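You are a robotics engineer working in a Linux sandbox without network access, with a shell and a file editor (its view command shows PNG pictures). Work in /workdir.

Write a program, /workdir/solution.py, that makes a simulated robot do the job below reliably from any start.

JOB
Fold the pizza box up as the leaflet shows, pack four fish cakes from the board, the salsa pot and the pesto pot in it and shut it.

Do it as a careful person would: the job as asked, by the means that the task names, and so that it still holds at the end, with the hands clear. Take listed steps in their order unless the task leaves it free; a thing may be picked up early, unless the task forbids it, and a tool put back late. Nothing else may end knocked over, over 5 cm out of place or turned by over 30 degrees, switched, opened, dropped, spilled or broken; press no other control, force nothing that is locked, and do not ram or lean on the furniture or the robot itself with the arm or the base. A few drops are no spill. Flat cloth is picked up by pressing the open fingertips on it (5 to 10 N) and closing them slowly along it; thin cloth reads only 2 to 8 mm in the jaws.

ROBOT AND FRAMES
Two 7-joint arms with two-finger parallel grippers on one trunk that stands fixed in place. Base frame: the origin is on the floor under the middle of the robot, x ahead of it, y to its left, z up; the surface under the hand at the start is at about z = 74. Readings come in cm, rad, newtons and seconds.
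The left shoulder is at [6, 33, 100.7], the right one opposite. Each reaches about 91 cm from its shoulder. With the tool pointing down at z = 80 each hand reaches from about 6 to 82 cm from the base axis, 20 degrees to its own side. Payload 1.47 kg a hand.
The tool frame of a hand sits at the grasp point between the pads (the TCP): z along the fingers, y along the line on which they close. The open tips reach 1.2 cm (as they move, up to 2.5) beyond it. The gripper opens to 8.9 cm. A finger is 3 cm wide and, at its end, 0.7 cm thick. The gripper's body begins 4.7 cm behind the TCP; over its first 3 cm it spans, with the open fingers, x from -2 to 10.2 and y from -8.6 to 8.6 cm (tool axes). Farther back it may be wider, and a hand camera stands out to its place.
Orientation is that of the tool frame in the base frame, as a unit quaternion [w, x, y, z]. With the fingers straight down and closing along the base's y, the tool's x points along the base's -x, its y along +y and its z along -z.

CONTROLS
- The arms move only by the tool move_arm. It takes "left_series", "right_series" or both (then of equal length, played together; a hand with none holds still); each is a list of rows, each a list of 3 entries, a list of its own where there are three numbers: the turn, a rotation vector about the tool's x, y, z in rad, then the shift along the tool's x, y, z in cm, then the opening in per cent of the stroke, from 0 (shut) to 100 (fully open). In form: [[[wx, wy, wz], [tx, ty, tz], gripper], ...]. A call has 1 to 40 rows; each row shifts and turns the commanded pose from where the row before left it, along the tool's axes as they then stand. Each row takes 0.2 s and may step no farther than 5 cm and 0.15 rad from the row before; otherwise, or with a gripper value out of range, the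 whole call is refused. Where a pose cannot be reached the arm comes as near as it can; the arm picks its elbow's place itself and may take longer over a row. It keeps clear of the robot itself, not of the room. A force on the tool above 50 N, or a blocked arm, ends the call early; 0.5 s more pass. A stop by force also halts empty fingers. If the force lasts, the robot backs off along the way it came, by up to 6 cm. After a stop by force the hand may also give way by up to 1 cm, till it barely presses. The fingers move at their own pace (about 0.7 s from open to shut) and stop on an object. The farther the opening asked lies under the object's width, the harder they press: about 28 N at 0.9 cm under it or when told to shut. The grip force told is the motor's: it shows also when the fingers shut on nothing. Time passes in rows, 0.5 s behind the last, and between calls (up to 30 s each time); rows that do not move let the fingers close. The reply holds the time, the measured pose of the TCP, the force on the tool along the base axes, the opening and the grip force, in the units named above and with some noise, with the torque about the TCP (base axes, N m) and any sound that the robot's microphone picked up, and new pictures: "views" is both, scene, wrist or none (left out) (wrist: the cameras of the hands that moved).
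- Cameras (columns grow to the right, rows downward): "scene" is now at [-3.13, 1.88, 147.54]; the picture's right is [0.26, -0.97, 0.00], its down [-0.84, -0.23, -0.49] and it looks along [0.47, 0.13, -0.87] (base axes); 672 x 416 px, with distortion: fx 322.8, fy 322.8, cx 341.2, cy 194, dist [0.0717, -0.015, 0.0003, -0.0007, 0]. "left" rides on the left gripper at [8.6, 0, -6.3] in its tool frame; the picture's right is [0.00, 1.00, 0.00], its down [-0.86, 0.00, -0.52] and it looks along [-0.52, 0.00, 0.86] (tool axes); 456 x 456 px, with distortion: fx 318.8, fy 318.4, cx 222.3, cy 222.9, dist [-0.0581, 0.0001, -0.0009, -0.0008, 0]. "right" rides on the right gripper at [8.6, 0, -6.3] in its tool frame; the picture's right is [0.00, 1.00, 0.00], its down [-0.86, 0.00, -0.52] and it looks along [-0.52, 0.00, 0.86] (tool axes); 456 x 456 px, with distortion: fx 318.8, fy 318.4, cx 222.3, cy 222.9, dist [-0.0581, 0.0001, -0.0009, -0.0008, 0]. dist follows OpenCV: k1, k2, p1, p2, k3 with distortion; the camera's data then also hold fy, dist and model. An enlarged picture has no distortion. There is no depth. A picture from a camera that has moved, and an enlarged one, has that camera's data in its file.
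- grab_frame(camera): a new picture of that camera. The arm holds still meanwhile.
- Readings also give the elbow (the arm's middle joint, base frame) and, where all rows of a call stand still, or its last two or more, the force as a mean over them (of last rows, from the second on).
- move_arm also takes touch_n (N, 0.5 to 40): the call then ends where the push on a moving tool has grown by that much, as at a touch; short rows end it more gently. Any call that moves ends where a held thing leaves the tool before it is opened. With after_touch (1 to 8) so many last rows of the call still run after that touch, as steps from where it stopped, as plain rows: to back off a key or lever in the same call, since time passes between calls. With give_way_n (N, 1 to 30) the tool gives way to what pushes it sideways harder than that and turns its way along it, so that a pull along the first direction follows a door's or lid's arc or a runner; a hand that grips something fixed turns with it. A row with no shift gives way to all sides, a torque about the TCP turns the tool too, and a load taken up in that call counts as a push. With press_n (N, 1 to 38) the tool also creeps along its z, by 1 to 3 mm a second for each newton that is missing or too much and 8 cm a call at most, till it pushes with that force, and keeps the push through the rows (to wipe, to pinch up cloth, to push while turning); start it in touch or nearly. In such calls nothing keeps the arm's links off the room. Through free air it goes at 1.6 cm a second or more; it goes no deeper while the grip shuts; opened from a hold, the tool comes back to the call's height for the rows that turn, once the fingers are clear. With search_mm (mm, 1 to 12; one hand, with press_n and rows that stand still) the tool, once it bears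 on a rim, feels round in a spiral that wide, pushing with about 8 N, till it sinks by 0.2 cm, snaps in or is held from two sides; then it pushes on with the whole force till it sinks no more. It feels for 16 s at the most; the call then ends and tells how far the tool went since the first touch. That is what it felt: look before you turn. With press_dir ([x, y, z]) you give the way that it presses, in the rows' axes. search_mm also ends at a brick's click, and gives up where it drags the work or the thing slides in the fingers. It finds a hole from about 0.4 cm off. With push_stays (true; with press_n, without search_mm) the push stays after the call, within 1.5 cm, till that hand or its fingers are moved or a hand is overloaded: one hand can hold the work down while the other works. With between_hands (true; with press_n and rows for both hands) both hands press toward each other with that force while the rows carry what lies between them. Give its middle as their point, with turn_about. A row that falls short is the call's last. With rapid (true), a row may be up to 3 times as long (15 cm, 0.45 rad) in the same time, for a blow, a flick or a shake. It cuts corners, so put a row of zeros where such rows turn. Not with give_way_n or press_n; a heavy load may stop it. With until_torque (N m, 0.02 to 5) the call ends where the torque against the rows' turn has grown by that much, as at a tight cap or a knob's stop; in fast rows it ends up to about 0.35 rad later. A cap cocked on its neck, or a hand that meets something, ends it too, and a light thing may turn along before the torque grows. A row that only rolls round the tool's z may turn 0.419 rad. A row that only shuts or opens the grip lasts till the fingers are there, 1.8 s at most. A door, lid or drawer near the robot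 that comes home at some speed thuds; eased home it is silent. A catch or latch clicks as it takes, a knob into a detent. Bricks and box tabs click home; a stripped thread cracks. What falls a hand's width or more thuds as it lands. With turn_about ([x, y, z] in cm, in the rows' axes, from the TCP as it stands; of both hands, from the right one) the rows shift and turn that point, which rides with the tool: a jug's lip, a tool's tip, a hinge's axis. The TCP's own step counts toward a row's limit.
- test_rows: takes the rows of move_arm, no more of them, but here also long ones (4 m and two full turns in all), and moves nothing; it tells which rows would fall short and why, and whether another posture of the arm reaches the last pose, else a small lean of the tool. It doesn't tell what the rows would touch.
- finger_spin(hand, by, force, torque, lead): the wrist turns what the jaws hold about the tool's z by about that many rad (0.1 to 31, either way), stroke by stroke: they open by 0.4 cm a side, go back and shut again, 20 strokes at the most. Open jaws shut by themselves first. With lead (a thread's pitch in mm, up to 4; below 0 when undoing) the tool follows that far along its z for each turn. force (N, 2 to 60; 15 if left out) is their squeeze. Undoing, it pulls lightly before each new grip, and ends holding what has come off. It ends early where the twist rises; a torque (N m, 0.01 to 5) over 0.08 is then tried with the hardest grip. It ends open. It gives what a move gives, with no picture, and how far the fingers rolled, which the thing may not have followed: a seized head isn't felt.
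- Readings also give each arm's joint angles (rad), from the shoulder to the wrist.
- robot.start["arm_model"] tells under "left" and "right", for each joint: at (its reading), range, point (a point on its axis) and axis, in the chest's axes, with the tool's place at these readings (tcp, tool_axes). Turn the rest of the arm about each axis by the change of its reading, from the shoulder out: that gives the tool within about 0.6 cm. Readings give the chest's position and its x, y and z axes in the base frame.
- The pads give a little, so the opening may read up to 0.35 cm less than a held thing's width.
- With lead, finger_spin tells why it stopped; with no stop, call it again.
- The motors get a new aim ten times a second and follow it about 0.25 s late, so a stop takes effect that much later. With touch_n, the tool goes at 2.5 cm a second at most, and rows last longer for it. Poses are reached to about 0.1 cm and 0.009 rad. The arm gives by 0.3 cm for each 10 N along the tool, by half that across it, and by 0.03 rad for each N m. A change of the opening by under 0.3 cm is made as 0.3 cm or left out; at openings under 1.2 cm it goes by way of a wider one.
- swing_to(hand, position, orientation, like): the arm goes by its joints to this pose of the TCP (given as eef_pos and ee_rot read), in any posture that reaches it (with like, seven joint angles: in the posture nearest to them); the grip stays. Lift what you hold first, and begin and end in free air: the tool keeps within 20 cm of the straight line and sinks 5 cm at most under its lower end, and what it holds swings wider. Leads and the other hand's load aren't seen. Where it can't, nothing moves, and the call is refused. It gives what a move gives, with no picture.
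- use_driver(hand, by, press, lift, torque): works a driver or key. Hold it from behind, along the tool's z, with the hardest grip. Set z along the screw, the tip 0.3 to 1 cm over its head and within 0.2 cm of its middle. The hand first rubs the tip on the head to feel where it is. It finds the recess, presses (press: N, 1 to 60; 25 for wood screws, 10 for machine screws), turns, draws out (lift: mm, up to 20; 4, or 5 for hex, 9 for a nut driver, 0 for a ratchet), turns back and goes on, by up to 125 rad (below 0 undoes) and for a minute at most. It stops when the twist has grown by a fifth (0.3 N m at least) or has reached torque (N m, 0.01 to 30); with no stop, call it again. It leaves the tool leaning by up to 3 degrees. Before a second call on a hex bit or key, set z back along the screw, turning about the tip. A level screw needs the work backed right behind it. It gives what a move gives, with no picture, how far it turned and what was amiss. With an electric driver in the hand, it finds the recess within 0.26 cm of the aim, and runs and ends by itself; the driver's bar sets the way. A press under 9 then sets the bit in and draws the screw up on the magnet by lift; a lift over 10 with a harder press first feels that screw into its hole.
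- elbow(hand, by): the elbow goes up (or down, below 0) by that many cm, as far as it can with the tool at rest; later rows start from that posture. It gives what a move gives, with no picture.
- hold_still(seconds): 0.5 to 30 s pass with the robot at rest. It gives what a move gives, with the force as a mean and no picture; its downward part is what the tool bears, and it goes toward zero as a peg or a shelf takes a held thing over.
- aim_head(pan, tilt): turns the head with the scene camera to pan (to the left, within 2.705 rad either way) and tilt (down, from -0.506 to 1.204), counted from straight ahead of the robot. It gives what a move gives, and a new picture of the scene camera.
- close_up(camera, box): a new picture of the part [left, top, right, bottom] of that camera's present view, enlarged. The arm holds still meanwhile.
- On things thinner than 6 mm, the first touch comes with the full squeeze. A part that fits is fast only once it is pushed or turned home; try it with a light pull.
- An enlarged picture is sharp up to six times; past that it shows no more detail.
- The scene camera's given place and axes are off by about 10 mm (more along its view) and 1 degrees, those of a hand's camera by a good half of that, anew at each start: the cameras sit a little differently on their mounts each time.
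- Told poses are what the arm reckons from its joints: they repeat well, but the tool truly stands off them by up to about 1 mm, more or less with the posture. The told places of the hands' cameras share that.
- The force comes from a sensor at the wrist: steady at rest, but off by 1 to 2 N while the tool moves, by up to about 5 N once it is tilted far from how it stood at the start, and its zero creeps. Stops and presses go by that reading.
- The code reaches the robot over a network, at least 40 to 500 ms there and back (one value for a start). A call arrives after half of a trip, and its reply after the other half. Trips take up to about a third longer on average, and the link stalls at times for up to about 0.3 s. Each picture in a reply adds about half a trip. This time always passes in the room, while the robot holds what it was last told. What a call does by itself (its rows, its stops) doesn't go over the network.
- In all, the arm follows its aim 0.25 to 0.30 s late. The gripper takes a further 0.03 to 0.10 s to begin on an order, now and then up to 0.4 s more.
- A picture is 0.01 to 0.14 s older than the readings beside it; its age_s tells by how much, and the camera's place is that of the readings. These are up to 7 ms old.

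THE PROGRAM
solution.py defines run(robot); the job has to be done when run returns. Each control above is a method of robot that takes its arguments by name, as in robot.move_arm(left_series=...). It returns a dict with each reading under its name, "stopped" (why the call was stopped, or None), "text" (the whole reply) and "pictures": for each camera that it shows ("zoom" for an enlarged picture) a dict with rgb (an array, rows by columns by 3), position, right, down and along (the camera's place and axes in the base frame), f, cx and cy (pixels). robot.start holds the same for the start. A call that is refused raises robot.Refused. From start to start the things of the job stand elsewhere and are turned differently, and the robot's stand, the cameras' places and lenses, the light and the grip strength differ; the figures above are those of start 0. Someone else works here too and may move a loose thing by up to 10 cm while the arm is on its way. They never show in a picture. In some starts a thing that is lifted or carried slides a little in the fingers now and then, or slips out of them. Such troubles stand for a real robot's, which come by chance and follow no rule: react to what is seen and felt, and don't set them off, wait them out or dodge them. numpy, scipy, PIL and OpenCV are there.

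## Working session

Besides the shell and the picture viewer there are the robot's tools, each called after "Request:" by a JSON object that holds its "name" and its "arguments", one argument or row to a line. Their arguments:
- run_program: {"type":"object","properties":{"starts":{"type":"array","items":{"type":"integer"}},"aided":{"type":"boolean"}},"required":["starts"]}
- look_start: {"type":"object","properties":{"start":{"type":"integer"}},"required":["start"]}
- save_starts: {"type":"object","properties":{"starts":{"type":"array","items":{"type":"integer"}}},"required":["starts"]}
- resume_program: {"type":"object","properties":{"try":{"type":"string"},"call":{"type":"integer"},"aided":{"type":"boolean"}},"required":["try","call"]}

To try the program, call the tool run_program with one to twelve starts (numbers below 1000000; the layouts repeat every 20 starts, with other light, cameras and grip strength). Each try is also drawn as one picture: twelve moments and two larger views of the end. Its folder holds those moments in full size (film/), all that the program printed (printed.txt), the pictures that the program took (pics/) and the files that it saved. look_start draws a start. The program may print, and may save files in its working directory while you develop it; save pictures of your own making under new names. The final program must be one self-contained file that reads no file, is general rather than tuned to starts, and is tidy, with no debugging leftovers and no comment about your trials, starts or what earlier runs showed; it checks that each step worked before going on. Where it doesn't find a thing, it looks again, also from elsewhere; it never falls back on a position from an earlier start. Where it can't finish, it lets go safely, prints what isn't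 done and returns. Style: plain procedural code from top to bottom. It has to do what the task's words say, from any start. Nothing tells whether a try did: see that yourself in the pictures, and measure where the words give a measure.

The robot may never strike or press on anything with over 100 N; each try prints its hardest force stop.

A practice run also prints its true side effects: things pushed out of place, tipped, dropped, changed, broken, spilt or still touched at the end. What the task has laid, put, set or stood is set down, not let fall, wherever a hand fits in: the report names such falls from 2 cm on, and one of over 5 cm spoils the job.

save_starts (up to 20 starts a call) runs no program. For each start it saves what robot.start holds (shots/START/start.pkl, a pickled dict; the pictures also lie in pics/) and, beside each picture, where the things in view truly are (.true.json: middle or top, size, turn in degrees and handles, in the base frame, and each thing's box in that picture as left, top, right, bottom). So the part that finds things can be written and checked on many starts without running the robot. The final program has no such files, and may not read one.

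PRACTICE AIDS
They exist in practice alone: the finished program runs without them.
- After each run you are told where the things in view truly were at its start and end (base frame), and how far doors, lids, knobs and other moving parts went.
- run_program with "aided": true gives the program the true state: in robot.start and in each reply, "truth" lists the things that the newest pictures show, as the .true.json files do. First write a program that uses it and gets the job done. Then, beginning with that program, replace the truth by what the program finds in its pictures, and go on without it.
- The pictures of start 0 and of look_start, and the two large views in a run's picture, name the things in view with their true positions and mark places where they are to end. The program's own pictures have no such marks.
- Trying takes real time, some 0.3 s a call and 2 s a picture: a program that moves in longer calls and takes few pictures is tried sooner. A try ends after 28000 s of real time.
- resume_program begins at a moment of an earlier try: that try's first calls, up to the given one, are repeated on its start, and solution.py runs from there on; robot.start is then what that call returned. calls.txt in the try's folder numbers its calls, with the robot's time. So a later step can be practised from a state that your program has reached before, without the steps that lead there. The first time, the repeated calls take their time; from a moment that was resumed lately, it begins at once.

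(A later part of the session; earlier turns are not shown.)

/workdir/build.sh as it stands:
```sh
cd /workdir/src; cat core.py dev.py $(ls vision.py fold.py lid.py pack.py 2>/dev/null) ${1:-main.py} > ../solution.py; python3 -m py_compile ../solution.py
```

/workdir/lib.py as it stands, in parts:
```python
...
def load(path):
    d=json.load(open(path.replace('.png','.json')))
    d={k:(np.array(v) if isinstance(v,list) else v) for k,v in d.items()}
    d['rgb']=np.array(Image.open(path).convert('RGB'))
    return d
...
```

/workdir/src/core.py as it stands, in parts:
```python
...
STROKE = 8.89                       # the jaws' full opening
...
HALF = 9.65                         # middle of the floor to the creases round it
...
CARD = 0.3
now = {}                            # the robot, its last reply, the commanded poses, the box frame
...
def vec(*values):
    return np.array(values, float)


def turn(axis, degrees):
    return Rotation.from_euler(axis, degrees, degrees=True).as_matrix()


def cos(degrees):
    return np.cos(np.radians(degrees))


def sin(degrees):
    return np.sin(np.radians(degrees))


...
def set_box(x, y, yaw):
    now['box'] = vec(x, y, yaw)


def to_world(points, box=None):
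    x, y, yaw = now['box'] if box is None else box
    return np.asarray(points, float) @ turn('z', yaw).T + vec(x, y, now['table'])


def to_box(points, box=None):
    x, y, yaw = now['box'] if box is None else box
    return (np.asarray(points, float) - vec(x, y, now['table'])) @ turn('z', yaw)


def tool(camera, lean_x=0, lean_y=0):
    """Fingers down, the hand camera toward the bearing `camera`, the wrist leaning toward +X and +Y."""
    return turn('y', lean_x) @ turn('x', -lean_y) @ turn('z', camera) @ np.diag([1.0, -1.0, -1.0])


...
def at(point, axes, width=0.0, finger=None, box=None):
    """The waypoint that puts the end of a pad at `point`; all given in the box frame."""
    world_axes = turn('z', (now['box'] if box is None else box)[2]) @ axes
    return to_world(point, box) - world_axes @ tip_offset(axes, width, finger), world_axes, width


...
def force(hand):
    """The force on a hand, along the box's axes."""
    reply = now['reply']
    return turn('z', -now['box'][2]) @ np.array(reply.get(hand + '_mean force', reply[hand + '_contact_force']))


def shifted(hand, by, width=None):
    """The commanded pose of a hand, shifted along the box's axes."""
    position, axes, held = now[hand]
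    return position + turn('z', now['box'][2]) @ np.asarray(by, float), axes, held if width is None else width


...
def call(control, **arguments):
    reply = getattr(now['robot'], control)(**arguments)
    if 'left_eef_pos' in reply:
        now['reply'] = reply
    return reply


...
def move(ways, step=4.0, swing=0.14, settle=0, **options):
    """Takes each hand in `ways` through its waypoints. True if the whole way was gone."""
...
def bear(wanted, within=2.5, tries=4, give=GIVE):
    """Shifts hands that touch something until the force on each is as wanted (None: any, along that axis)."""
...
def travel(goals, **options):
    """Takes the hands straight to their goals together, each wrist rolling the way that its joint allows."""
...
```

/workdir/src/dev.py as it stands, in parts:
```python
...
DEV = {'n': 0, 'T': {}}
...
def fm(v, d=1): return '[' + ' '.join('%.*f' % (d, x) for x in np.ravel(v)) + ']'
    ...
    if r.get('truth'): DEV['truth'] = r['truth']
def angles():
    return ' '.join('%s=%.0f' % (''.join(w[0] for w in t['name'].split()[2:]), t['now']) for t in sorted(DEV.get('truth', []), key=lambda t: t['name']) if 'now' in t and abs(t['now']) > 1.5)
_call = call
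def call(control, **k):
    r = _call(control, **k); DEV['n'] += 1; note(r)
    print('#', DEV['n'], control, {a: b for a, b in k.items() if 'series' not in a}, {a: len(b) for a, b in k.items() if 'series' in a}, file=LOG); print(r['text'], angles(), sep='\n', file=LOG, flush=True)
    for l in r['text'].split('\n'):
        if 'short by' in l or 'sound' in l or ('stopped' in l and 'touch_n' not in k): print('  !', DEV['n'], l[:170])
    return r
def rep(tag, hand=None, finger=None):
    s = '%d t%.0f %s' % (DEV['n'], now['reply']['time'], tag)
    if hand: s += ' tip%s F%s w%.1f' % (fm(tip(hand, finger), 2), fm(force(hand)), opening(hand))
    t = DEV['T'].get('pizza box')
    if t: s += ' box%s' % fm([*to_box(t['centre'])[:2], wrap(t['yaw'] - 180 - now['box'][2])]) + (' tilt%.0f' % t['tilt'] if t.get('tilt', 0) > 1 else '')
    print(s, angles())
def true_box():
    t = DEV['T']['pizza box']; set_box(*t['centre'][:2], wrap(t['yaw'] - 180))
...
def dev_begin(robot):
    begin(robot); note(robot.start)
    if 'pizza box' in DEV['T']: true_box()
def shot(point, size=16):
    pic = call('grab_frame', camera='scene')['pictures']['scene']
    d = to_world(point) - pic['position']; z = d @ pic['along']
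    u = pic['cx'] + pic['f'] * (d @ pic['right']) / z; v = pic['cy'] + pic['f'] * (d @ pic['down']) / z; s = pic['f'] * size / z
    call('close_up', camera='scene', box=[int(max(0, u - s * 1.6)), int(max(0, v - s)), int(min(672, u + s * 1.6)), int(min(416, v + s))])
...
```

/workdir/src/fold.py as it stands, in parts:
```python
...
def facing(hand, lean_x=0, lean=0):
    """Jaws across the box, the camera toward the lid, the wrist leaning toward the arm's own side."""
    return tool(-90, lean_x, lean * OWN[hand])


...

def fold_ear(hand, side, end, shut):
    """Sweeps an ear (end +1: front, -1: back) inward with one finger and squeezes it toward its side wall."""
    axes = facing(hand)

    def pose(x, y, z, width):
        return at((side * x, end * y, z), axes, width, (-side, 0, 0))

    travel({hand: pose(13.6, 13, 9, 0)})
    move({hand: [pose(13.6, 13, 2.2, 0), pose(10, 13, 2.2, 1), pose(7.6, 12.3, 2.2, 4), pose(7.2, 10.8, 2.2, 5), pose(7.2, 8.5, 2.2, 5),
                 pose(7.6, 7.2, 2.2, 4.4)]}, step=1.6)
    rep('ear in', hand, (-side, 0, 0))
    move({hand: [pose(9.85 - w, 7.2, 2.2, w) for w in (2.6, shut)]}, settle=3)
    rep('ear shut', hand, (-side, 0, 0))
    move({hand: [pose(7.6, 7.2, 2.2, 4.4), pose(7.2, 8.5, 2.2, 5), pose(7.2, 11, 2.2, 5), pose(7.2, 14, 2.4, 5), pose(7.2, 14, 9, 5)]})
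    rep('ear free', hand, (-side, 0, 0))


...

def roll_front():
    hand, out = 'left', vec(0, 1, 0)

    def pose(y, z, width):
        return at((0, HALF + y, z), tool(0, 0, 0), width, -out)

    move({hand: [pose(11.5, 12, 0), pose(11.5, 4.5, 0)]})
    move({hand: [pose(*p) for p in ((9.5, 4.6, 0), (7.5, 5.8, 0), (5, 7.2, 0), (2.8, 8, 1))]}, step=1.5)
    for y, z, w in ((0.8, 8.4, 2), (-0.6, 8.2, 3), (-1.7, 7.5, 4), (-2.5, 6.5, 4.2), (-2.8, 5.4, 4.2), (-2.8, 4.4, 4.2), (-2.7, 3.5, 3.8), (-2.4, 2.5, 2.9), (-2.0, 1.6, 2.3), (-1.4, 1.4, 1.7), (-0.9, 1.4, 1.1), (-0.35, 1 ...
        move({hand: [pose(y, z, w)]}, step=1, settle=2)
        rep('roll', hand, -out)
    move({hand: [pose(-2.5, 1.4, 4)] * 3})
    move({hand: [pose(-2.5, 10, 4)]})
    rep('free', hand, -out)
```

View /workdir/pics/v.png

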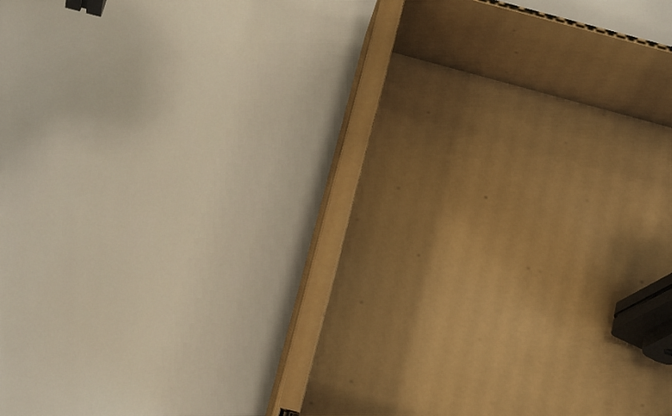

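```bash
cd /workdir && grep -n -E "^#|heard" runs/030_start0/log.txt | sed -n 3,12p; sed -i "s/'sound' in l/'heard' in l/" src/dev.py
tail -3 runs/030_start0/calls.txt
```

```text
7:# 3 move_arm {} {'left_series': 2}
30:# 4 move_arm {} {'left_series': 3}
55:# 5 move_arm {} {'left_series': 3}
80:# 6 move_arm {} {'left_series': 3}
104:heard: click, click
106:# 7 move_arm {} {'left_series': 3}
131:# 8 move_arm {} {'left_series': 3}
156:# 9 hold_still {'seconds': 4} {}
180:# 10 move_arm {} {'left_series': 5}
205:# 11 move_arm {} {'left_series': 3}
102 199.0 s move_arm
103 199.2 s grab_frame
104 199.4 s close_up
```

```bash
cd /workdir && cat lib.py | head -50; python3 - <<'EOF'
import json,glob,numpy as np
for s in range(20):
    T={}
    for f in glob.glob(f'shots/{s}/**/*.true.json',recursive=True):
        d=json.load(open(f))
        d=d if isinstance(d,list) else d.get('things',d)
        for t in d: T.setdefault(t['name'],[]).append(t)
    b=T['pizza box'][0]; bo=T.get('board',[None])[0]
    print(s,np.round(b['centre'][:2]),round((b['yaw'])%360-180),'board',None if not bo else (np.round(bo['centre'][:2]),bo['yaw']),[ (k,np.round(v[0].get('centre',v[0].get('top')))) for k,v in T.items() if not any(w in k for w in ('pizza','board','cake','pot'))], len({tuple(t['centre']) for t in T.get('fish cake',[])}))
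EOF
```

```text
import numpy as np, json, cv2
from PIL import Image
def load(path):
    d=json.load(open(path.replace('.png','.json')))
    d={k:(np.array(v) if isinstance(v,list) else v) for k,v in d.items()}
    d['rgb']=np.array(Image.open(path).convert('RGB'))
    return d
def project(pic,P):
    P=np.asarray(P,float)-pic['position']
    z=P@pic['along']; x=P@pic['right']/z; y=P@pic['down']/z
    if 'dist' in pic and pic['dist'] is not None:
        k1,k2,p1,p2,k3=pic['dist']; r2=x*x+y*y; f=1+k1*r2+k2*r2**2+k3*r2**3
        x,y=x*f+2*p1*x*y+p2*(r2+2*x*x), y*f+p1*(r2+2*y*y)+2*p2*x*y
    return np.stack([pic['cx']+pic['f']*x,pic['cy']+pic.get('fy',pic['f'])*y],-1)
def ortho(pic,c,ex,ey,xr,yr,s,z):
    X,Y=np.meshgrid(np.arange(xr[0],xr[1],1/s),np.arange(yr[1],yr[0],-1/s))
    P=np.asarray(c)[None,None,:2]+X[...,None]*ex[:2]+Y[...,None]*ey[:2]
    P=np.concatenate([P,np.full(X.shape+(1,),z)],-1)
    uv=project(pic,P).astype(np.float32)
    return cv2.remap(pic['rgb'],uv[...,0],uv[...,1],cv2.INTER_CUBIC)
0 [36. -9.] 2 board (array([41., 28.]), -161.0) [] 4
1 [ 48. -20.] 21 board (array([44., 19.]), -26.0) [] 4
2 [ 56. -12.] -5 board (array([50., 28.]), 31.0) [] 4
3 [ 39. -18.] -7 board (array([42., 21.]), 86.0) [('box leaflet', array([ 73., -26.,  87.]))] 4
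4 [ 50. -31.] 3 board None [] 4
5 [ 42. -14.] -24 board None [] 4
6 [ 40. -21.] 4 board None [] 4
7 [ 44. -10.] -16 board None [] 4
8 [ 42. -19.] 22 board None [] 4
9 [ 39. -20.] 6 board (array([49., 19.]), -99.0) [] 4
10 [ 38. -15.] -7 board (array([44., 20.]), -130.0) [] 4
11 [ 40. -18.] -10 board (array([46., 24.]), 38.0) [] 4
12 [ 47. -17.] 14 board None [] 4
13 [ 44. -10.] -18 board (array([55., 22.]), 58.0) [] 4
14 [ 48. -26.] -27 board (array([50., 11.]), -73.0) [] 4
15 [ 56. -19.] 3 board (array([57., 22.]), 123.0) [] 4
16 [47. -8.] 3 board (array([61., 27.]), -161.0) [] 4
17 [ 47. -23.] 0 board (array([57., 25.]), -168.0) [] 4
18 [ 38. -16.] 15 board (array([52., 24.]), 157.0) [] 4
19 [ 38. -14.] 4 board None [] 4
```

View /workdir/pics/lay.png

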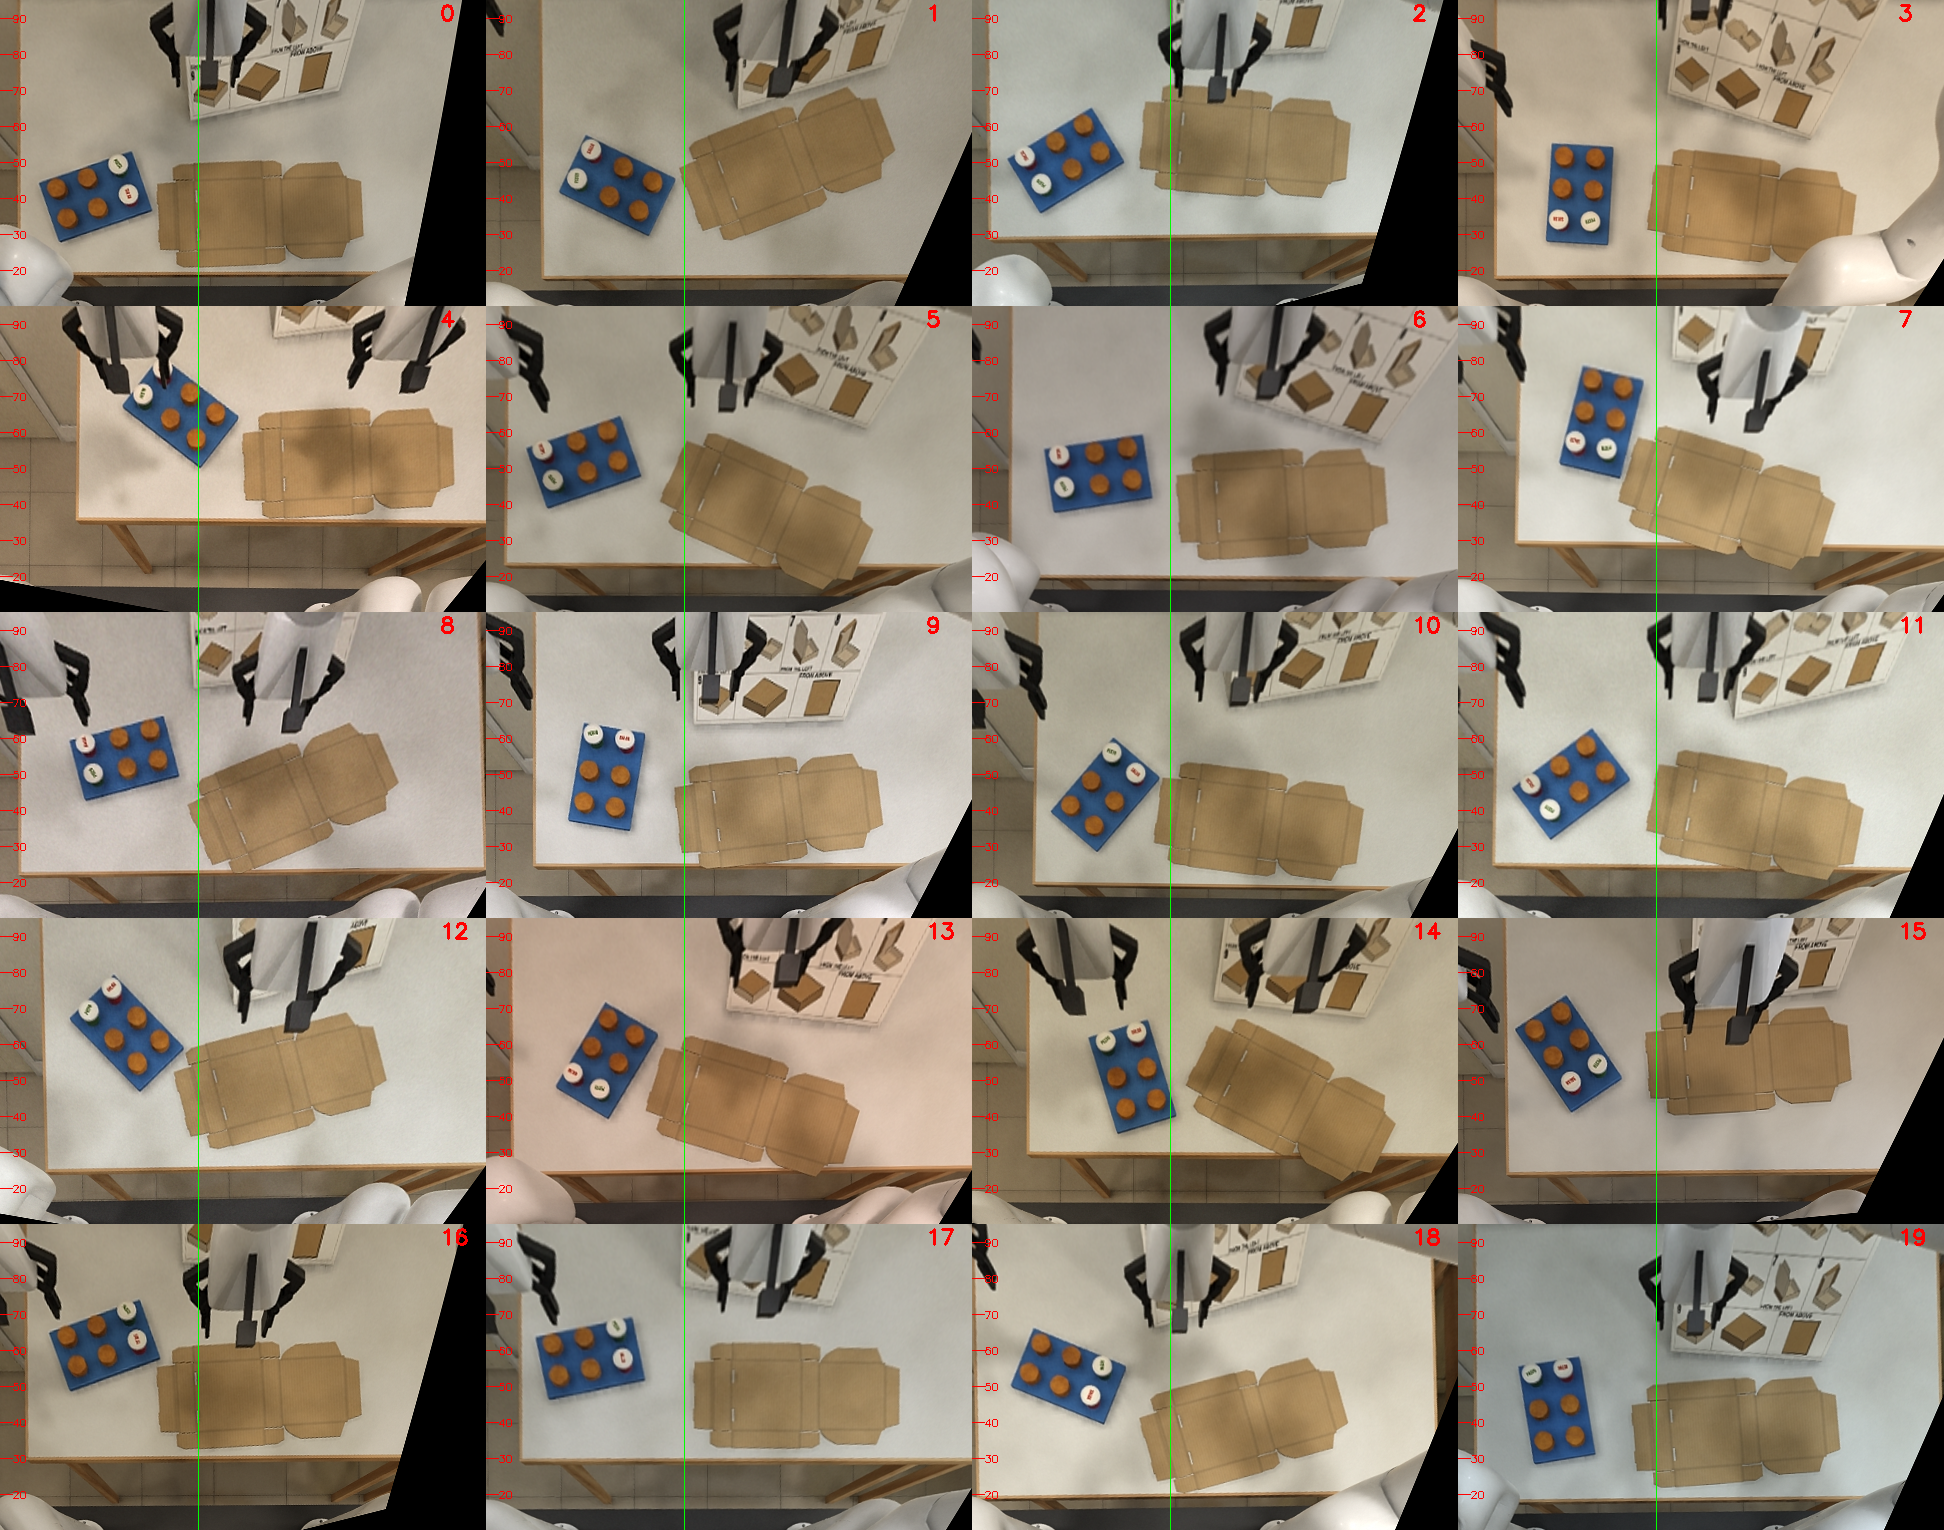

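```bash
cd /workdir && python3 - <<'EOF'
s=open('src/fold.py').read()
i=s.index("def roll_front():")
s=s[:i]+'''def roll_front():
    hand, out = 'left', vec(0, 1, 0)

    def pose(y, z, lean, width):
        return at((0, HALF + y, z), tool(0, 0, lean), width, -out)

    move({hand: [pose(13, 12, 10, 0), pose(11.5, 4, 10, 0)]})
    move({hand: [pose(*p) for p in ((9.5, 4.0, 10, 0), (7.5, 5.3, 15, 0), (5, 6.9, 25, 1), (2.8, 7.8, 35, 3), (0.8, 8.2, 42, 4.8),
                                    (-0.7, 8.0, 46, 5.6), (-2.0, 7.5, 47, 5.4), (-3.1, 6.8, 44, 4.6))]}, step=1.5, settle=2)
    rep('up', hand, -out)
    move({hand: [pose(*p) for p in ((-3.3, 5.6, 30, 4.05), (-3.1, 4.6, 17, 3.45), (-2.8, 3.4, 0, 3.0), (-2.4, 2.2, 0, 2.6), (-2.4, 1.0, 0, 2.6))]}, step=0.5, settle=2)
    rep('down', hand, -out)
    move({hand: [pose(*p) for p in ((-2.1, 1.1, 0, 2.3), (-1.7, 1.3, 0, 1.9), (-1.3, 1.5, 0, 1.5), (-0.9, 1.6, 0, 1.1), (-0.35, 1.7, 0, 0))]}, step=0.25, settle=3)
    rep('squeezed', hand, -out)
    move({hand: [pose(-1.8, 1.6, 0, 3)] * 3})
    move({hand: [pose(-1.8, 7, 0, 3), pose(-0.4, 7, 0, 0), pose(-0.4, 6, 0, 0)]})
    move({hand: [pose(-0.4, 4.5, 0, 0)]}, step=0.4, settle=3)
    rep('pressed', hand, -out)
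    move({hand: [pose(-0.4, 8, 0, 0)]})
'''
s=s.replace("def fold_ear(hand, side, end, shut):","def fold_ear(hand, side, end, shut, seconds=0, lean_x=0):").replace("""    axes = facing(hand)

    def pose(x, y, z, width):""","""    axes = facing(hand, lean_x)

    def pose(x, y, z, width):""").replace("""    rep('ear shut', hand""","""    if seconds:
        call('hold_still', seconds=seconds)
    rep('ear shut', hand""")
open('src/fold.py','w').write(s)
EOF
cat > src/lid.py <<'EOF'


def grip_front():
    """The left hand takes the box by its front wall."""
    def pose(z, width):
        return at((0, HALF - 0.35, z), tool(0), width)

    travel({'left': pose(9, 4)})
    move({'left': [pose(2.2, 4), pose(2.2, 0.9)]})
    move({'left': [(*now['left'][:2], 0)]}, settle=2)
    rep('front held', 'left')


def slide_box(goal):
    box = now['box']
    position, axes, width = now['left']
    held = to_box(position)
    move({'left': [(to_world(held, goal), turn('z', goal[2] - box[2]) @ axes, width)]}, step=1.5, swing=0.05)
    set_box(*goal)
EOF
cat > src/x4.py <<'EOF'
def run(robot):
    dev_begin(robot)
    now['left']=(*now['left'][:2],0); now['right']=(*now['right'][:2],0)
    grip_front()
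    move({'right': [shifted('right', (0, 0, 9))]})
    slide_box(vec(37,-6,0))
    rep('slid','left'); true_box()
    fold_ear('right', 1, -1, 2.2, 3)
    fold_ear('right', -1, -1, 2.2, 3, 12)
    true_box()
    hand='right'; out=vec(0,-1,0); L=27.15
    def pose(y, z, tilt, width):
        return at((0, -y, z), tool(0, 0, -tilt), width, out)
    edge=HALF+L
    travel({hand: pose(edge+1.2, 9, 3, STROKE)})
    move({hand: [pose(edge + y, z, 3, STROKE) for y, z in ((1, 4), (1, 0.6), (1, 0.2), (1, -0.1), (0.4, -0.1), (-0.1, -0.1), (-0.5, -0.1))]}, settle=2)
    rep('seat', hand, out)
    bear({hand: (None, -7, 2)}, within=1.5, give=(0,0.1,0.035))
    rep('edge', hand, out)
    for i in range(8):
        move({hand: [shifted(hand,(0,0.02*i,0.15+0.1*i))]}, settle=2); rep('lift',hand,out)
EOF
sh build.sh x4.py
```

```text
(no output)
```

Request:
{"name": "resume_program", "arguments": {
  "try": "runs/030_start0",
  "call": 102,
  "aided": true
}}

```text
start 0: the program ran to its end; ended at 253 s after 27 calls; force stops 0; side effects: cake box front is still touched; cake box inner is still touched; cake box flap is still touched; picture: runs/031_start0/film.png
truly, at the start (base frame, cm): pizza box middle [36.3, -8.8, 74.1], turned -178.0 degrees; fish cake middle [44.7, 29.6, 76.2], turned 169.0 degrees; pizza box inside top [36.3, -9.0, 74.3], turned -178.0 degrees; fish cake middle [34.0, 35.1, 76.2], turned 19.0 degrees; fish cake middle [36.8, 26.9, 76.2], turned 119.0 degrees; fish cake middle [41.9, 37.8, 76.2], turned 69.0 degrees; salsa pot middle [39.7, 18.4, 76.5], turned -161.0 degrees; pesto pot middle [47.6, 21.1, 76.5], turned -141.0 degrees; pizza box left front ear middle [47.8, 3.9, 74.1], turned to -0.0 degrees (shut 90.0, open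 0.0); pizza box left side middle [48.3, -8.4, 74.1], turned to 0.0 degrees (shut 90.0, open 0.0); pizza box front wall middle [35.8, 3.2, 74.1], turned to -0.0 degrees (shut 90.0, open 0.0); pizza box wall top middle [35.7, 6.0, 74.1], turned to -0.0 degrees (shut 90.0, open 0.0); pizza box inner wall middle [35.6, 8.7, 74.1], turned to 0.0 degrees (shut 90.0, open 0.0); pizza box left back ear middle [48.8, -20.4, 74.1], turned to 0.0 degrees (shut 90.0, open 0.0); pizza box back wall middle [36.8, -20.9, 74.1], turned to -0.0 degrees (shut 90.0, open 0.0); board middle [40.8, 28.1, 74.6], turned -161.0 degrees
truly, at the end (base frame, cm): pizza box middle [37.0, -5.6, 74.2], turned 179.0 degrees; fish cake middle [44.7, 29.6, 76.2], turned 169.0 degrees; pizza box inside top [37.0, -5.8, 74.3], turned 179.0 degrees; fish cake middle [34.0, 35.1, 76.2], turned 19.0 degrees; fish cake middle [36.8, 26.9, 76.2], turned 119.0 degrees; fish cake middle [41.9, 37.8, 76.2], turned 69.0 degrees; salsa pot middle [39.7, 18.4, 76.5], turned -161.0 degrees; pesto pot middle [47.6, 21.1, 76.5], turned -141.0 degrees; pizza box wall top middle [37.1, 3.7, 79.0], turned to 82.5 degrees (shut 90.0, open 0.0); pizza box inner wall middle [37.1, 3.4, 76.7], turned to 98.0 degrees (shut 90.0, open 0.0); pizza box front wall middle [37.1, 4.0, 76.6], turned to 90.4 degrees (shut 90.0, open 0.0); pizza box lid flap middle [36.7, -40.1, 77.7], turned to 1.5 degrees (shut 90.0, open 0.0); pizza box left front ear middle [43.9, 3.7, 76.6], turned to 89.9 degrees (shut 90.0, open 0.0); pizza box lid middle [36.8, -29.1, 75.9], turned to 6.1 degrees (shut 90.0, open 0.0); pizza box right side middle [27.4, -5.5, 76.6], turned to 90.4 degrees (shut 90.0, open 0.0); pizza box left side middle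 [46.7, -5.7, 76.6], turned to 88.9 degrees (shut 90.0, open 0.0)
truly, parts that move: pizza box left front ear turns from 90 (shut) to 0 (open) degrees: -0 at the start, -0 to 90.9 on the way, 89.9 at the end; pizza box left side turns from 90 (shut) to 0 (open) degrees: 0 at the start, 0 to 88.9 on the way, 88.9 at the end; pizza box front wall turns from 90 (shut) to 0 (open) degrees: -0 at the start, -0 to 90.6 on the way, 90.4 at the end; pizza box wall top turns from 90 (shut) to 0 (open) degrees: -0 at the start, -0 to 82.5 on the way, 82.5 at the end; pizza box inner wall turns from 90 (shut) to 0 (open) degrees: 0 at the start, 0 to 103.8 on the way, 98 at the end; pizza box left back ear turns from 90 (shut) to 0 (open) degrees: 0 at the start, 0 to 0 on the way, 0 at the end; pizza box back wall turns from 90 (shut) to 0 (open) degrees: -0 at the start, -0.1 to -0 on the way, -0 at the end; pizza box right side turns from 90 (shut) to 0 (open) degrees: 88.5 at the start, 88.5 to 90.4 on the way, 90.4 at the end
  ! 2 stopped in row 3 (left hand): the held thing left the tool; the commanded pose is now the measured one
3 t205 front held tip[0.03 9.41 2.27] F[-0.0 0.8 0.6] w1.0 box[0.1 0.1 0.0] fw=90 iw=98 lfe=90 ls=89 rfe=90 rs=89 wt=82
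5 t209 slid tip[-0.02 9.33 2.27] F[-0.1 1.2 3.1] w1.0 box[0.0 0.0 0.0] fw=90 iw=98 lfe=90 ls=89 rfe=90 rs=89 wt=82
7 t214 ear in tip[7.54 -7.15 2.24] F[-0.5 -0.9 -0.3] w4.4 box[0.1 0.0 0.0] fw=90 iw=98 lfe=90 ls=89 rfe=90 rs=89 wt=82
9 t220 ear shut tip[7.64 -7.18 2.19] F[-0.0 -0.7 -0.1] w2.2 box[0.0 0.0 0.0] fw=90 iw=98 lfe=90 ls=89 rfe=90 rs=89 wt=82
10 t222 ear free tip[7.15 -13.95 8.99] F[-0.7 -0.5 0.0] w5.0 box[0.0 0.0 0.0] fw=90 iw=98 lfe=90 ls=89 rfe=90 rs=89 wt=82
12 t227 ear in tip[-7.57 -7.12 2.20] F[-0.1 -1.2 -0.6] w4.4 box[0.0 0.0 -1.0] fw=90 iw=98 lfe=90 rbe=151 rfe=90 rs=89 wt=82
14 t232 ear shut tip[-7.64 -7.23 2.15] F[-2.5 -1.8 1.2] w2.2 box[0.3 0.1 1.0] fw=90 iw=98 lfe=90 rbe=158 rfe=90 rs=90 wt=82
15 t234 ear free tip[-7.21 -14.00 8.97] F[-0.4 -0.5 -0.1] w5.0 box[0.0 0.0 0.0] fw=90 iw=98 lfe=90 ls=89 rbe=91 rfe=90 rs=90 wt=82
17 t240 seat tip[0.11 -36.57 0.04] F[-0.5 -7.3 5.4] w8.9 box[0.0 0.2 0.0] fw=90 iw=98 lfe=90 rfe=90 rs=90 wt=82
19 t242 edge tip[0.01 -36.47 0.05] F[0.3 -6.0 1.1] w8.9 box[0.0 0.3 -1.0] fw=90 iw=98 lfe=90 rfe=90 rs=90 wt=82
20 t244 lift tip[-0.03 -36.45 0.09] F[0.3 -5.7 0.0] w8.9 box[0.0 0.3 -1.0] fw=90 iw=98 lfe=90 rfe=90 rs=90 wt=82
21 t245 lift tip[0.02 -36.43 0.39] F[0.0 -6.2 -0.1] w8.9 box[0.0 0.3 -1.0] fw=90 iw=98 lfe=90 rfe=90 rs=90 wt=82
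22 t246 lift tip[-0.00 -36.41 0.72] F[0.2 -5.8 -0.2] w8.9 box[0.0 0.3 -1.0] fw=90 iw=98 lfe=90 rfe=90 rs=90 wt=82
23 t248 lift tip[0.07 -36.38 1.17] F[-0.2 -6.4 -0.0] w8.9 box[0.0 0.3 -1.0] fw=90 iw=98 lfe=90 l=2 rfe=90 rs=90 wt=82
24 t249 lift tip[-0.00 -36.30 1.71] F[0.3 -6.8 -0.1] w8.9 box[0.0 0.4 -1.0] fw=90 iw=98 lfe=90 l=3 rfe=90 rs=90 wt=82
25 t250 lift tip[0.03 -36.21 2.39] F[0.0 -7.6 0.1] w8.9 box[0.0 0.4 -1.0] fw=90 iw=98 lfe=90 l=4 rfe=90 rs=90 wt=82
26 t251 lift tip[-0.00 -36.13 3.13] F[0.3 -7.2 0.5] w8.9 box[0.0 0.4 -1.0] fw=90 iw=98 lfe=90 l=5 rfe=90 rs=90 wt=82
27 t253 lift tip[0.04 -35.98 3.99] F[0.6 -7.7 0.8] w8.9 box[0.0 0.4 -1.0] fw=90 iw=98 lfe=90 l=6 rfe=90 rs=90 wt=82
```

```bash
cd /workdir && python3 - <<'EOF'
s=open('src/dev.py').read()
s=s.replace("def angles():\n    return ' '.join('%s=%.0f' % (''.join(w[0] for w in t['name'].split()[2:]), t['now']) for t in sorted(DEV.get('truth', []), key=lambda t: t['name']) if 'now' in t and abs(t['now']) > 1.5)",
"def angles():\n    A = {''.join(w[0] for w in t['name'].split()[2:]): t['now'] for t in DEV.get('truth', []) if 'now' in t}\n    return ' '.join('%s=%.0f' % (k, v) for k, v in sorted(A.items()) if abs(v) > 1.5 and not (DEV.get('back') and k in ('fw', 'iw', 'wt', 'lfe', 'rfe', 'ls', 'rs')))")
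s+='''
def watch_lid():
    DEV['back'] = 1; shot((0, -24, 4), 13); print('seen', [t['name'].replace('pizza box ', '') for t in DEV['truth']])
'''
open('src/dev.py','w').write(s)
EOF
cat > src/x4.py <<'EOF'
def run(robot):
    dev_begin(robot)
    now['left']=(*now['left'][:2],0)
    watch_lid()
    hand='right'; out=vec(0,-1,0)
    def pose(y, z, tilt, width):
        return at((0, -y, z), tool(0, 0, -tilt), width, out)
    def arc(a, r, w):
        b=a*0.3
        return pose(HALF+4.8*cos(b)+r*cos(a), 4.8*sin(b)+r*sin(a), 12, w)
    for a,r in ((20,21.8),(35,21.5),(50,21),(65,20.5)):
        move({hand:[arc(a,r,7)]},step=2,settle=2); rep('arc%d'%a,hand,out)
    move({hand:[arc(40,21,7),arc(30,25,7),arc(35,31,7)]},settle=3); rep('rest',hand,out)
    def push(y,z,lean): return at((0,-y,z),facing('right',0,lean))
    travel({hand:push(42,14,45)})
    move({hand:[push(38,7,45)]})
    for p in ((30,7,45),(24,7,45),(19,6,45),(15,4,40),(13.5,3,35),(12.5,3.2,30),(11.3,3.3,25)):
        move({hand:[push(*p)]},step=2,settle=2); rep('push',hand)
    call('hold_still',seconds=3); rep('held',hand)
    move({hand:[push(16,3,40),push(26,3,50),push(40,6,50)]},settle=3); rep('rest',hand)
    shot((0,-15,8),18)
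EOF
sh build.sh x4.py
```

```text
(no output)
```

Request:
{"name": "resume_program", "arguments": {
  "try": "runs/031_start0",
  "call": 129,
  "aided": true
}}

```text
start 0: the program ran to its end; ended at 286 s after 20 calls; force stops 1, the hardest at 56 N; side effects: cake box front is still touched; cake box inner is still touched; picture: runs/032_start0/film.png
truly, at the start (base frame, cm): pizza box middle [36.3, -8.8, 74.1], turned -178.0 degrees; fish cake middle [44.7, 29.6, 76.2], turned 169.0 degrees; pizza box inside top [36.3, -9.0, 74.3], turned -178.0 degrees; fish cake middle [34.0, 35.1, 76.2], turned 19.0 degrees; fish cake middle [36.8, 26.9, 76.2], turned 119.0 degrees; fish cake middle [41.9, 37.8, 76.2], turned 69.0 degrees; salsa pot middle [39.7, 18.4, 76.5], turned -161.0 degrees; pesto pot middle [47.6, 21.1, 76.5], turned -141.0 degrees; pizza box left front ear middle [47.8, 3.9, 74.1], turned to -0.0 degrees (shut 90.0, open 0.0); pizza box left side middle [48.3, -8.4, 74.1], turned to 0.0 degrees (shut 90.0, open 0.0); pizza box front wall middle [35.8, 3.2, 74.1], turned to -0.0 degrees (shut 90.0, open 0.0); pizza box wall top middle [35.7, 6.0, 74.1], turned to -0.0 degrees (shut 90.0, open 0.0); pizza box inner wall middle [35.6, 8.7, 74.1], turned to 0.0 degrees (shut 90.0, open 0.0); pizza box left back ear middle [48.8, -20.4, 74.1], turned to 0.0 degrees (shut 90.0, open 0.0); pizza box back wall middle [36.8, -20.9, 74.1], turned to -0.0 degrees (shut 90.0, open 0.0); board middle [40.8, 28.1, 74.6], turned -161.0 degrees
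truly, at the end (base frame, cm): pizza box middle [37.4, -4.6, 74.2], turned -180.0 degrees; fish cake middle [44.7, 29.6, 76.2], turned 169.0 degrees; pizza box inside top [37.4, -4.7, 74.3], turned -180.0 degrees; fish cake middle [34.0, 35.1, 76.2], turned 19.0 degrees; fish cake middle [36.8, 26.9, 76.2], turned 119.0 degrees; fish cake middle [41.9, 37.8, 76.2], turned 69.0 degrees; salsa pot middle [39.7, 18.4, 76.5], turned -161.0 degrees; pesto pot middle [47.6, 21.1, 76.5], turned -141.0 degrees; pizza box wall top middle [37.3, 4.7, 79.0], turned to 82.4 degrees (shut 90.0, open 0.0); pizza box inner wall middle [37.3, 4.4, 76.7], turned to 98.1 degrees (shut 90.0, open 0.0); pizza box front wall middle [37.3, 5.1, 76.6], turned to 90.3 degrees (shut 90.0, open 0.0); pizza box left front ear middle [44.1, 4.8, 76.6], turned to 89.8 degrees (shut 90.0, open 0.0); pizza box right side middle [27.8, -4.6, 76.6], turned to 90.4 degrees (shut 90.0, open 0.0); pizza box left side middle [47.1, -4.5, 76.6], turned to 89.0 degrees (shut 90.0, open 0.0); pizza box right back ear middle [30.5, -13.9, 76.5], turned to 91.1 degrees (shut 90.0, open 0.0); pizza box left back ear middle [44.4, -13.9, 76.6], turned to 87.9 degrees (shut 90.0, open 0.0)
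truly, parts that move: pizza box left front ear turns from 90 (shut) to 0 (open) degrees: -0 at the start, -0 to 90 on the way, 89.8 at the end; pizza box left side turns from 90 (shut) to 0 (open) degrees: 0 at the start, 0 to 89 on the way, 89 at the end; pizza box front wall turns from 90 (shut) to 0 (open) degrees: -0 at the start, -0 to 90.5 on the way, 90.3 at the end; pizza box wall top turns from 90 (shut) to 0 (open) degrees: -0 at the start, -0 to 82.6 on the way, 82.4 at the end; pizza box inner wall turns from 90 (shut) to 0 (open) degrees: 0 at the start, 0 to 98.1 on the way, 98.1 at the end; pizza box left back ear turns from 90 (shut) to 0 (open) degrees: 0 at the start, 0 to 87.9 on the way, 87.9 at the end; pizza box back wall turns from 90 (shut) to 0 (open) degrees: -0 at the start, -0.1 to 6.4 on the way, 1.8 at the end; pizza box right side turns from 90 (shut) to 0 (open) degrees: 88.9 at the start, 88.9 to 90.4 on the way, 90.4 at the end
seen ['pizza box', 'fish cake', 'inside', 'fish cake', 'fish cake', 'fish cake', 'salsa pot', 'pesto pot', 'wall top', 'inner wall', 'front wall', 'lid flap', 'right front ear', 'left front ear', 'lid', 'right side']
3 t255 arc20 tip[0.12 -35.09 8.27] F[0.9 -8.7 2.1] w7.2 box[-0.1 0.1 0.0] l=14 lf=8
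4 t257 arc35 tip[0.03 -32.06 13.54] F[1.0 -6.7 3.6] w7.2 box[-0.1 -0.0 0.0] l=36 lf=7
5 t258 arc50 tip[0.08 -27.91 17.76] F[0.2 -6.4 6.3] w7.2 box[-0.2 -0.0 0.0] lf=7
6 t260 arc65 tip[0.01 -22.80 20.76] F[1.3 -4.3 7.3] w7.1 box[-0.2 -0.1 0.0] lf=6
7 t263 rest tip[-0.03 -39.52 18.59] F[-0.2 -0.6 0.2] w7.0 box[0.0 -0.5 0.0] 
10 t270 push tip[-0.08 -29.81 7.05] F[-0.1 -1.9 0.6] w0.0 box[0.0 -0.4 0.0] l=34
  ! 11 stopped in row 4 (right hand): the force on the tool passed its limit at 56 N (the readings are from after the stop); the commanded pose is now the measured one
11 t271 push tip[0.92 -26.96 8.64] F[0.3 -2.6 0.9] w0.0 box[0.4 1.1 1.0] l=42 lf=-17
12 t273 push tip[0.38 -19.33 6.53] F[1.2 -7.3 10.4] w0.0 box[0.4 1.2 1.0] l=63 lf=-61
13 t275 push tip[0.08 -15.07 4.07] F[0.5 -3.5 2.7] w0.0 box[0.4 1.2 1.0] l=84 lf=-132
14 t276 push tip[0.06 -13.56 3.06] F[0.5 -3.1 2.2] w0.0 box[0.4 1.1 1.0] l=106 rbe=91
15 t277 push tip[0.03 -12.54 3.14] F[-0.1 -3.5 0.8] w0.0 box[0.4 1.1 1.0] bw=6 l=119 rbe=91
16 t279 push tip[0.04 -11.30 3.29] F[-0.2 -3.0 0.8] w0.0 box[0.4 1.1 1.0] bw=6 l=132 rbe=91
17 t282 held tip[0.02 -11.30 3.29] F[-0.1 -2.1 1.1] w0.0 box[0.4 1.1 1.0] bw=2 l=134 rbe=91
18 t285 rest tip[-0.09 -40.01 5.99] F[-0.2 -1.0 0.2] w0.0 box[0.4 1.0 1.0] rbe=91
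```

```bash
cd /workdir
cat >> src/lid.py <<'EOF'


def on_side(angle, lean, width, y=3.5, z=2.6):
    """The left hand astride the near side wall, with the tray tipped up by `angle` about the back crease."""
    pivot = vec(0, -HALF, CARD / 2)
    point = pivot + turn('x', angle) @ (vec(-HALF, y, z) - pivot)
    axes = tool(-90, 0, lean)
    return at(point + axes[:, 2] * 1.0, axes, width)
EOF
cat > src/x4.py <<'EOF'
def run(robot):
    dev_begin(robot)
    now['left']=(*now['left'][:2],0); now['right']=(*now['right'][:2],5)
    axes=facing('right',8,30)
    travel({'right':at((5,-17,9),axes)})
    move({'right':[at((5,-17,1.6),axes)]})
    move({'right':[at((5,-17,0.7),axes)]},step=0.5,settle=2)
    bear({'right':(0,0,15)}); rep('held','right')
    move({'left':[shifted('left',(0,0,0),4)]*3}); move({'left':[shifted('left',(0,0,8),4)]})
    travel({'left':on_side(0,40,3,6,9)})
    move({'left':[on_side(0,40,3,3.5,3.2),on_side(0,40,0.6,3.5,3.2)]})
    move({'left':[(*now['left'][:2],0)]},settle=2); rep('grip','left')
    call('grab_frame',camera='scene'); print([t['name'].replace('pizza box ', '') for t in DEV['truth']])
    for a,l in ((15,25),(30,10),(45,0),(60,-7),(75,-12),(85,-15),(92,-15)):
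        move({'left':[on_side(a,l,0,3.5,3.2)]},step=1.2,settle=2); rep('tip%d'%a,'left'); print('   R',fm(force('right')),fm(now['reply']['left_ft_torque'],2))
    call('hold_still',seconds=4)
    shot((0,-15,8),18)
    for a,l in ((75,-5),(60,0),(52,5)):
        move({'left':[on_side(a,l,0,3.5,3.2)]},step=1.2,settle=2); rep('tip%d'%a,'left')
    move({'left':[shifted('left',(0,0,0),3)]*3}); move({'left':[shifted('left',(0,-5,6),3)]}); rep('free')
    move({'right':[shifted('right',(0,-3,6))]},settle=4); rep('free')
    shot((0,-15,8),18)
EOF
sh build.sh x4.py
```

```text
(no output)
```

Request:
{"name": "resume_program", "arguments": {
  "try": "runs/031_start0",
  "call": 117,
  "aided": true
}}

```text
start 0: the program ran to its end; ended at 282 s after 30 calls; force stops 0; side effects: cake box flap is still touched; picture: runs/033_start0/film.png
truly, at the start (base frame, cm): pizza box middle [36.3, -8.8, 74.1], turned -178.0 degrees; fish cake middle [44.7, 29.6, 76.2], turned 169.0 degrees; pizza box inside top [36.3, -9.0, 74.3], turned -178.0 degrees; fish cake middle [34.0, 35.1, 76.2], turned 19.0 degrees; fish cake middle [36.8, 26.9, 76.2], turned 119.0 degrees; fish cake middle [41.9, 37.8, 76.2], turned 69.0 degrees; salsa pot middle [39.7, 18.4, 76.5], turned -161.0 degrees; pesto pot middle [47.6, 21.1, 76.5], turned -141.0 degrees; pizza box left front ear middle [47.8, 3.9, 74.1], turned to -0.0 degrees (shut 90.0, open 0.0); pizza box left side middle [48.3, -8.4, 74.1], turned to 0.0 degrees (shut 90.0, open 0.0); pizza box front wall middle [35.8, 3.2, 74.1], turned to -0.0 degrees (shut 90.0, open 0.0); pizza box wall top middle [35.7, 6.0, 74.1], turned to -0.0 degrees (shut 90.0, open 0.0); pizza box inner wall middle [35.6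, 8.7, 74.1], turned to 0.0 degrees (shut 90.0, open 0.0); pizza box left back ear middle [48.8, -20.4, 74.1], turned to 0.0 degrees (shut 90.0, open 0.0); pizza box back wall middle [36.8, -20.9, 74.1], turned to -0.0 degrees (shut 90.0, open 0.0); board middle [40.8, 28.1, 74.6], turned -161.0 degrees
truly, at the end (base frame, cm): pizza box middle [37.2, -6.7, 74.3], turned -180.0 degrees; fish cake middle [44.7, 29.6, 76.2], turned 169.0 degrees; pizza box inside top [37.2, -6.9, 74.4], turned -180.0 degrees; fish cake middle [34.0, 35.1, 76.2], turned 19.0 degrees; fish cake middle [36.8, 26.9, 76.2], turned 119.0 degrees; fish cake middle [41.9, 37.8, 76.2], turned 69.0 degrees; salsa pot middle [39.7, 18.4, 76.5], turned -161.0 degrees; pesto pot middle [47.6, 21.1, 76.5], turned -141.0 degrees; pizza box lid middle [37.4, -29.3, 79.3], turned to -2.6 degrees (shut 90.0, open 0.0); pizza box left lid wing middle [48.5, -29.5, 79.5], turned to 0.4 degrees (shut 90.0, open 0.0); pizza box back wall middle [37.3, -18.6, 75.1], turned to 24.2 degrees (shut 90.0, open 0.0); pizza box left back ear middle [44.3, -16.1, 76.6], turned to 86.9 degrees (shut 90.0, open 0.0); pizza box lid flap middle [37.5, -39.7, 83.3], turned to 0.0 degrees (shut 90.0, open 0.0); pizza box right lid wing middle [26.3, -29.7, 79.5], turned to 0.1 degrees (shut 90.0, open 0.0); pizza box right back ear middle [30.3, -16.1, 76.6], turned to 90.2 degrees (shut 90.0, open 0.0); pizza box right side middle [27.5, -6.8, 76.7], turned to 88.8 degrees (shut 90.0, open 0.0)
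truly, parts that move: pizza box left front ear turns from 90 (shut) to 0 (open) degrees: -0 at the start, -0 to 89.9 on the way, 89.6 at the end; pizza box left side turns from 90 (shut) to 0 (open) degrees: 0 at the start, 0 to 88.9 on the way, 88.9 at the end; pizza box front wall turns from 90 (shut) to 0 (open) degrees: -0 at the start, -0 to 89.9 on the way, 89.5 at the end; pizza box wall top turns from 90 (shut) to 0 (open) degrees: -0 at the start, -0 to 82.5 on the way, 82.4 at the end; pizza box inner wall turns from 90 (shut) to 0 (open) degrees: 0 at the start, 0 to 98 on the way, 96.7 at the end; pizza box left back ear turns from 90 (shut) to 0 (open) degrees: 0 at the start, 0 to 88.5 on the way, 86.9 at the end; pizza box back wall turns from 90 (shut) to 0 (open) degrees: -0 at the start, -0.1 to 76.8 on the way, 24.2 at the end; pizza box right side turns from 90 (shut) to 0 (open) degrees: 88.9 at the start, 88.6 to 90.4 on the way, 88.8 at the end
6 t243 held tip[5.07 -17.05 0.98] F[0.5 0.5 13.5] w0.0 box[0.1 0.0 0.0] fw=90 iw=98 lfe=90 rfe=90 rs=90 wt=82
11 t253 grip tip[-9.62 2.82 2.36] F[1.5 -0.2 -0.2] w0.3 box[0.0 0.0 0.0] fw=90 iw=97 rbe=91 rfe=90 rs=90 wt=82
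['pizza box', 'inside', 'fish cake', 'fish cake', 'fish cake', 'salsa pot', 'pesto pot', 'right side', 'right front ear', 'lid', 'left lid wing', 'back wall', 'left back ear', 'inner wall', 'wall top', 'front wall']
13 t255 tip15 tip[-9.70 1.92 5.53] F[-0.3 3.0 1.2] w0.3 box[0.0 -0.3 0.0] tilt14 bw=10 fw=90 iw=97 l=4 lbe=88 rfe=90 rs=90 wt=82
   R [0.5 -0.0 13.1] [-0.16 -0.03 -0.01]
14 t257 tip30 tip[-9.80 0.12 8.33] F[-2.2 5.3 2.6] w0.3 box[-0.1 -1.3 0.0] tilt28 bw=24 fw=90 iw=97 l=4 lbe=87 rfe=90 rs=90 wt=82
   R [-0.1 -1.3 13.4] [0.03 0.05 0.22]
15 t259 tip45 tip[-9.93 -2.05 10.39] F[-4.7 9.3 2.3] w0.3 box[-0.3 -2.7 1.0] tilt40 bw=33 fw=90 iw=97 l=7 lbe=87 rfe=90 rs=90 wt=82
   R [0.9 -3.5 12.5] [0.67 -0.01 0.38]
16 t261 tip60 tip[-9.97 -5.21 11.86] F[-6.3 8.1 2.7] w0.3 box[-0.3 -4.6 2.0] tilt54 bw=50 fw=90 iw=97 l=4 lbe=87 rfe=90 rs=89 wt=82
   R [1.9 -4.8 11.7] [0.71 -0.16 0.50]
17 t263 tip75 tip[-9.91 -8.66 12.48] F[-4.9 7.1 2.9] w0.3 box[-0.2 -6.9 2.0] tilt70 bw=69 fw=89 iw=97 lbe=88 rfe=90 rs=89 wt=82
   R [2.0 -4.8 11.7] [0.75 -0.21 0.41]
18 t265 tip85 tip[-9.99 -10.72 12.59] F[-6.7 10.8 8.6] w0.4 box[-0.4 -8.3 5.0] tilt74 bw=74 fw=89 iw=97 lbe=88 rfe=90 rs=89 wt=82
   R [3.3 -5.4 10.8] [1.39 0.02 0.76]
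19 t266 tip92 tip[-9.91 -12.23 12.56] F[-6.2 13.0 13.9] w0.5 box[-0.5 -9.1 7.0] tilt77 bw=77 fw=90 iw=97 lbe=88 rfe=90 rs=89 wt=82
   R [3.6 -4.7 10.6] [1.77 0.14 0.73]
23 t273 tip75 tip[-9.90 -8.95 12.38] F[-4.1 4.3 0.5] w0.4 box[-0.3 -6.8 4.0] tilt64 bw=64 fw=90 iw=97 lfe=90 ls=89 rbe=90 rfe=90 rs=89 wt=82
24 t275 tip60 tip[-9.56 -6.14 12.10] F[2.6 -4.3 -1.5] w0.3 box[0.2 -5.1 1.0] tilt56 bw=51 fw=90 iw=97 l=5 lfe=90 ls=89 rbe=90 rfe=90 rs=89 wt=82
25 t276 tip52 tip[-9.47 -4.47 11.48] F[3.1 -5.1 -2.2] w0.3 box[0.2 -4.0 1.0] tilt49 bw=44 fw=90 iw=97 l=5 lfe=90 ls=89 rbe=90 rfe=90 rs=89 wt=82
27 t280 free box[0.2 -1.6 1.0] tilt25 bw=25 iw=97 ls=89 rbe=90 rfe=90 rs=89 wt=82
28 t282 free box[0.2 -0.7 0.0] bw=24 iw=97 l=-3 ls=89 rbe=90 rfe=90 rs=89 wt=82
```

```bash
cd /workdir && python3 -c "
from PIL import Image; import glob
f=sorted(glob.glob('runs/033_start0/pics/*zoom*.png'))[-2:]; print(f)
a=[Image.open(x) for x in f]; im=Image.new('RGB',(a[0].width+a[1].width,a[0].height)); im.paste(a[0],(0,0)); im.paste(a[1],(a[0].width,0)); im.save('pics/v.png')"
```

```text
['runs/033_start0/pics/178_zoom.png', 'runs/033_start0/pics/186_zoom.png']
```

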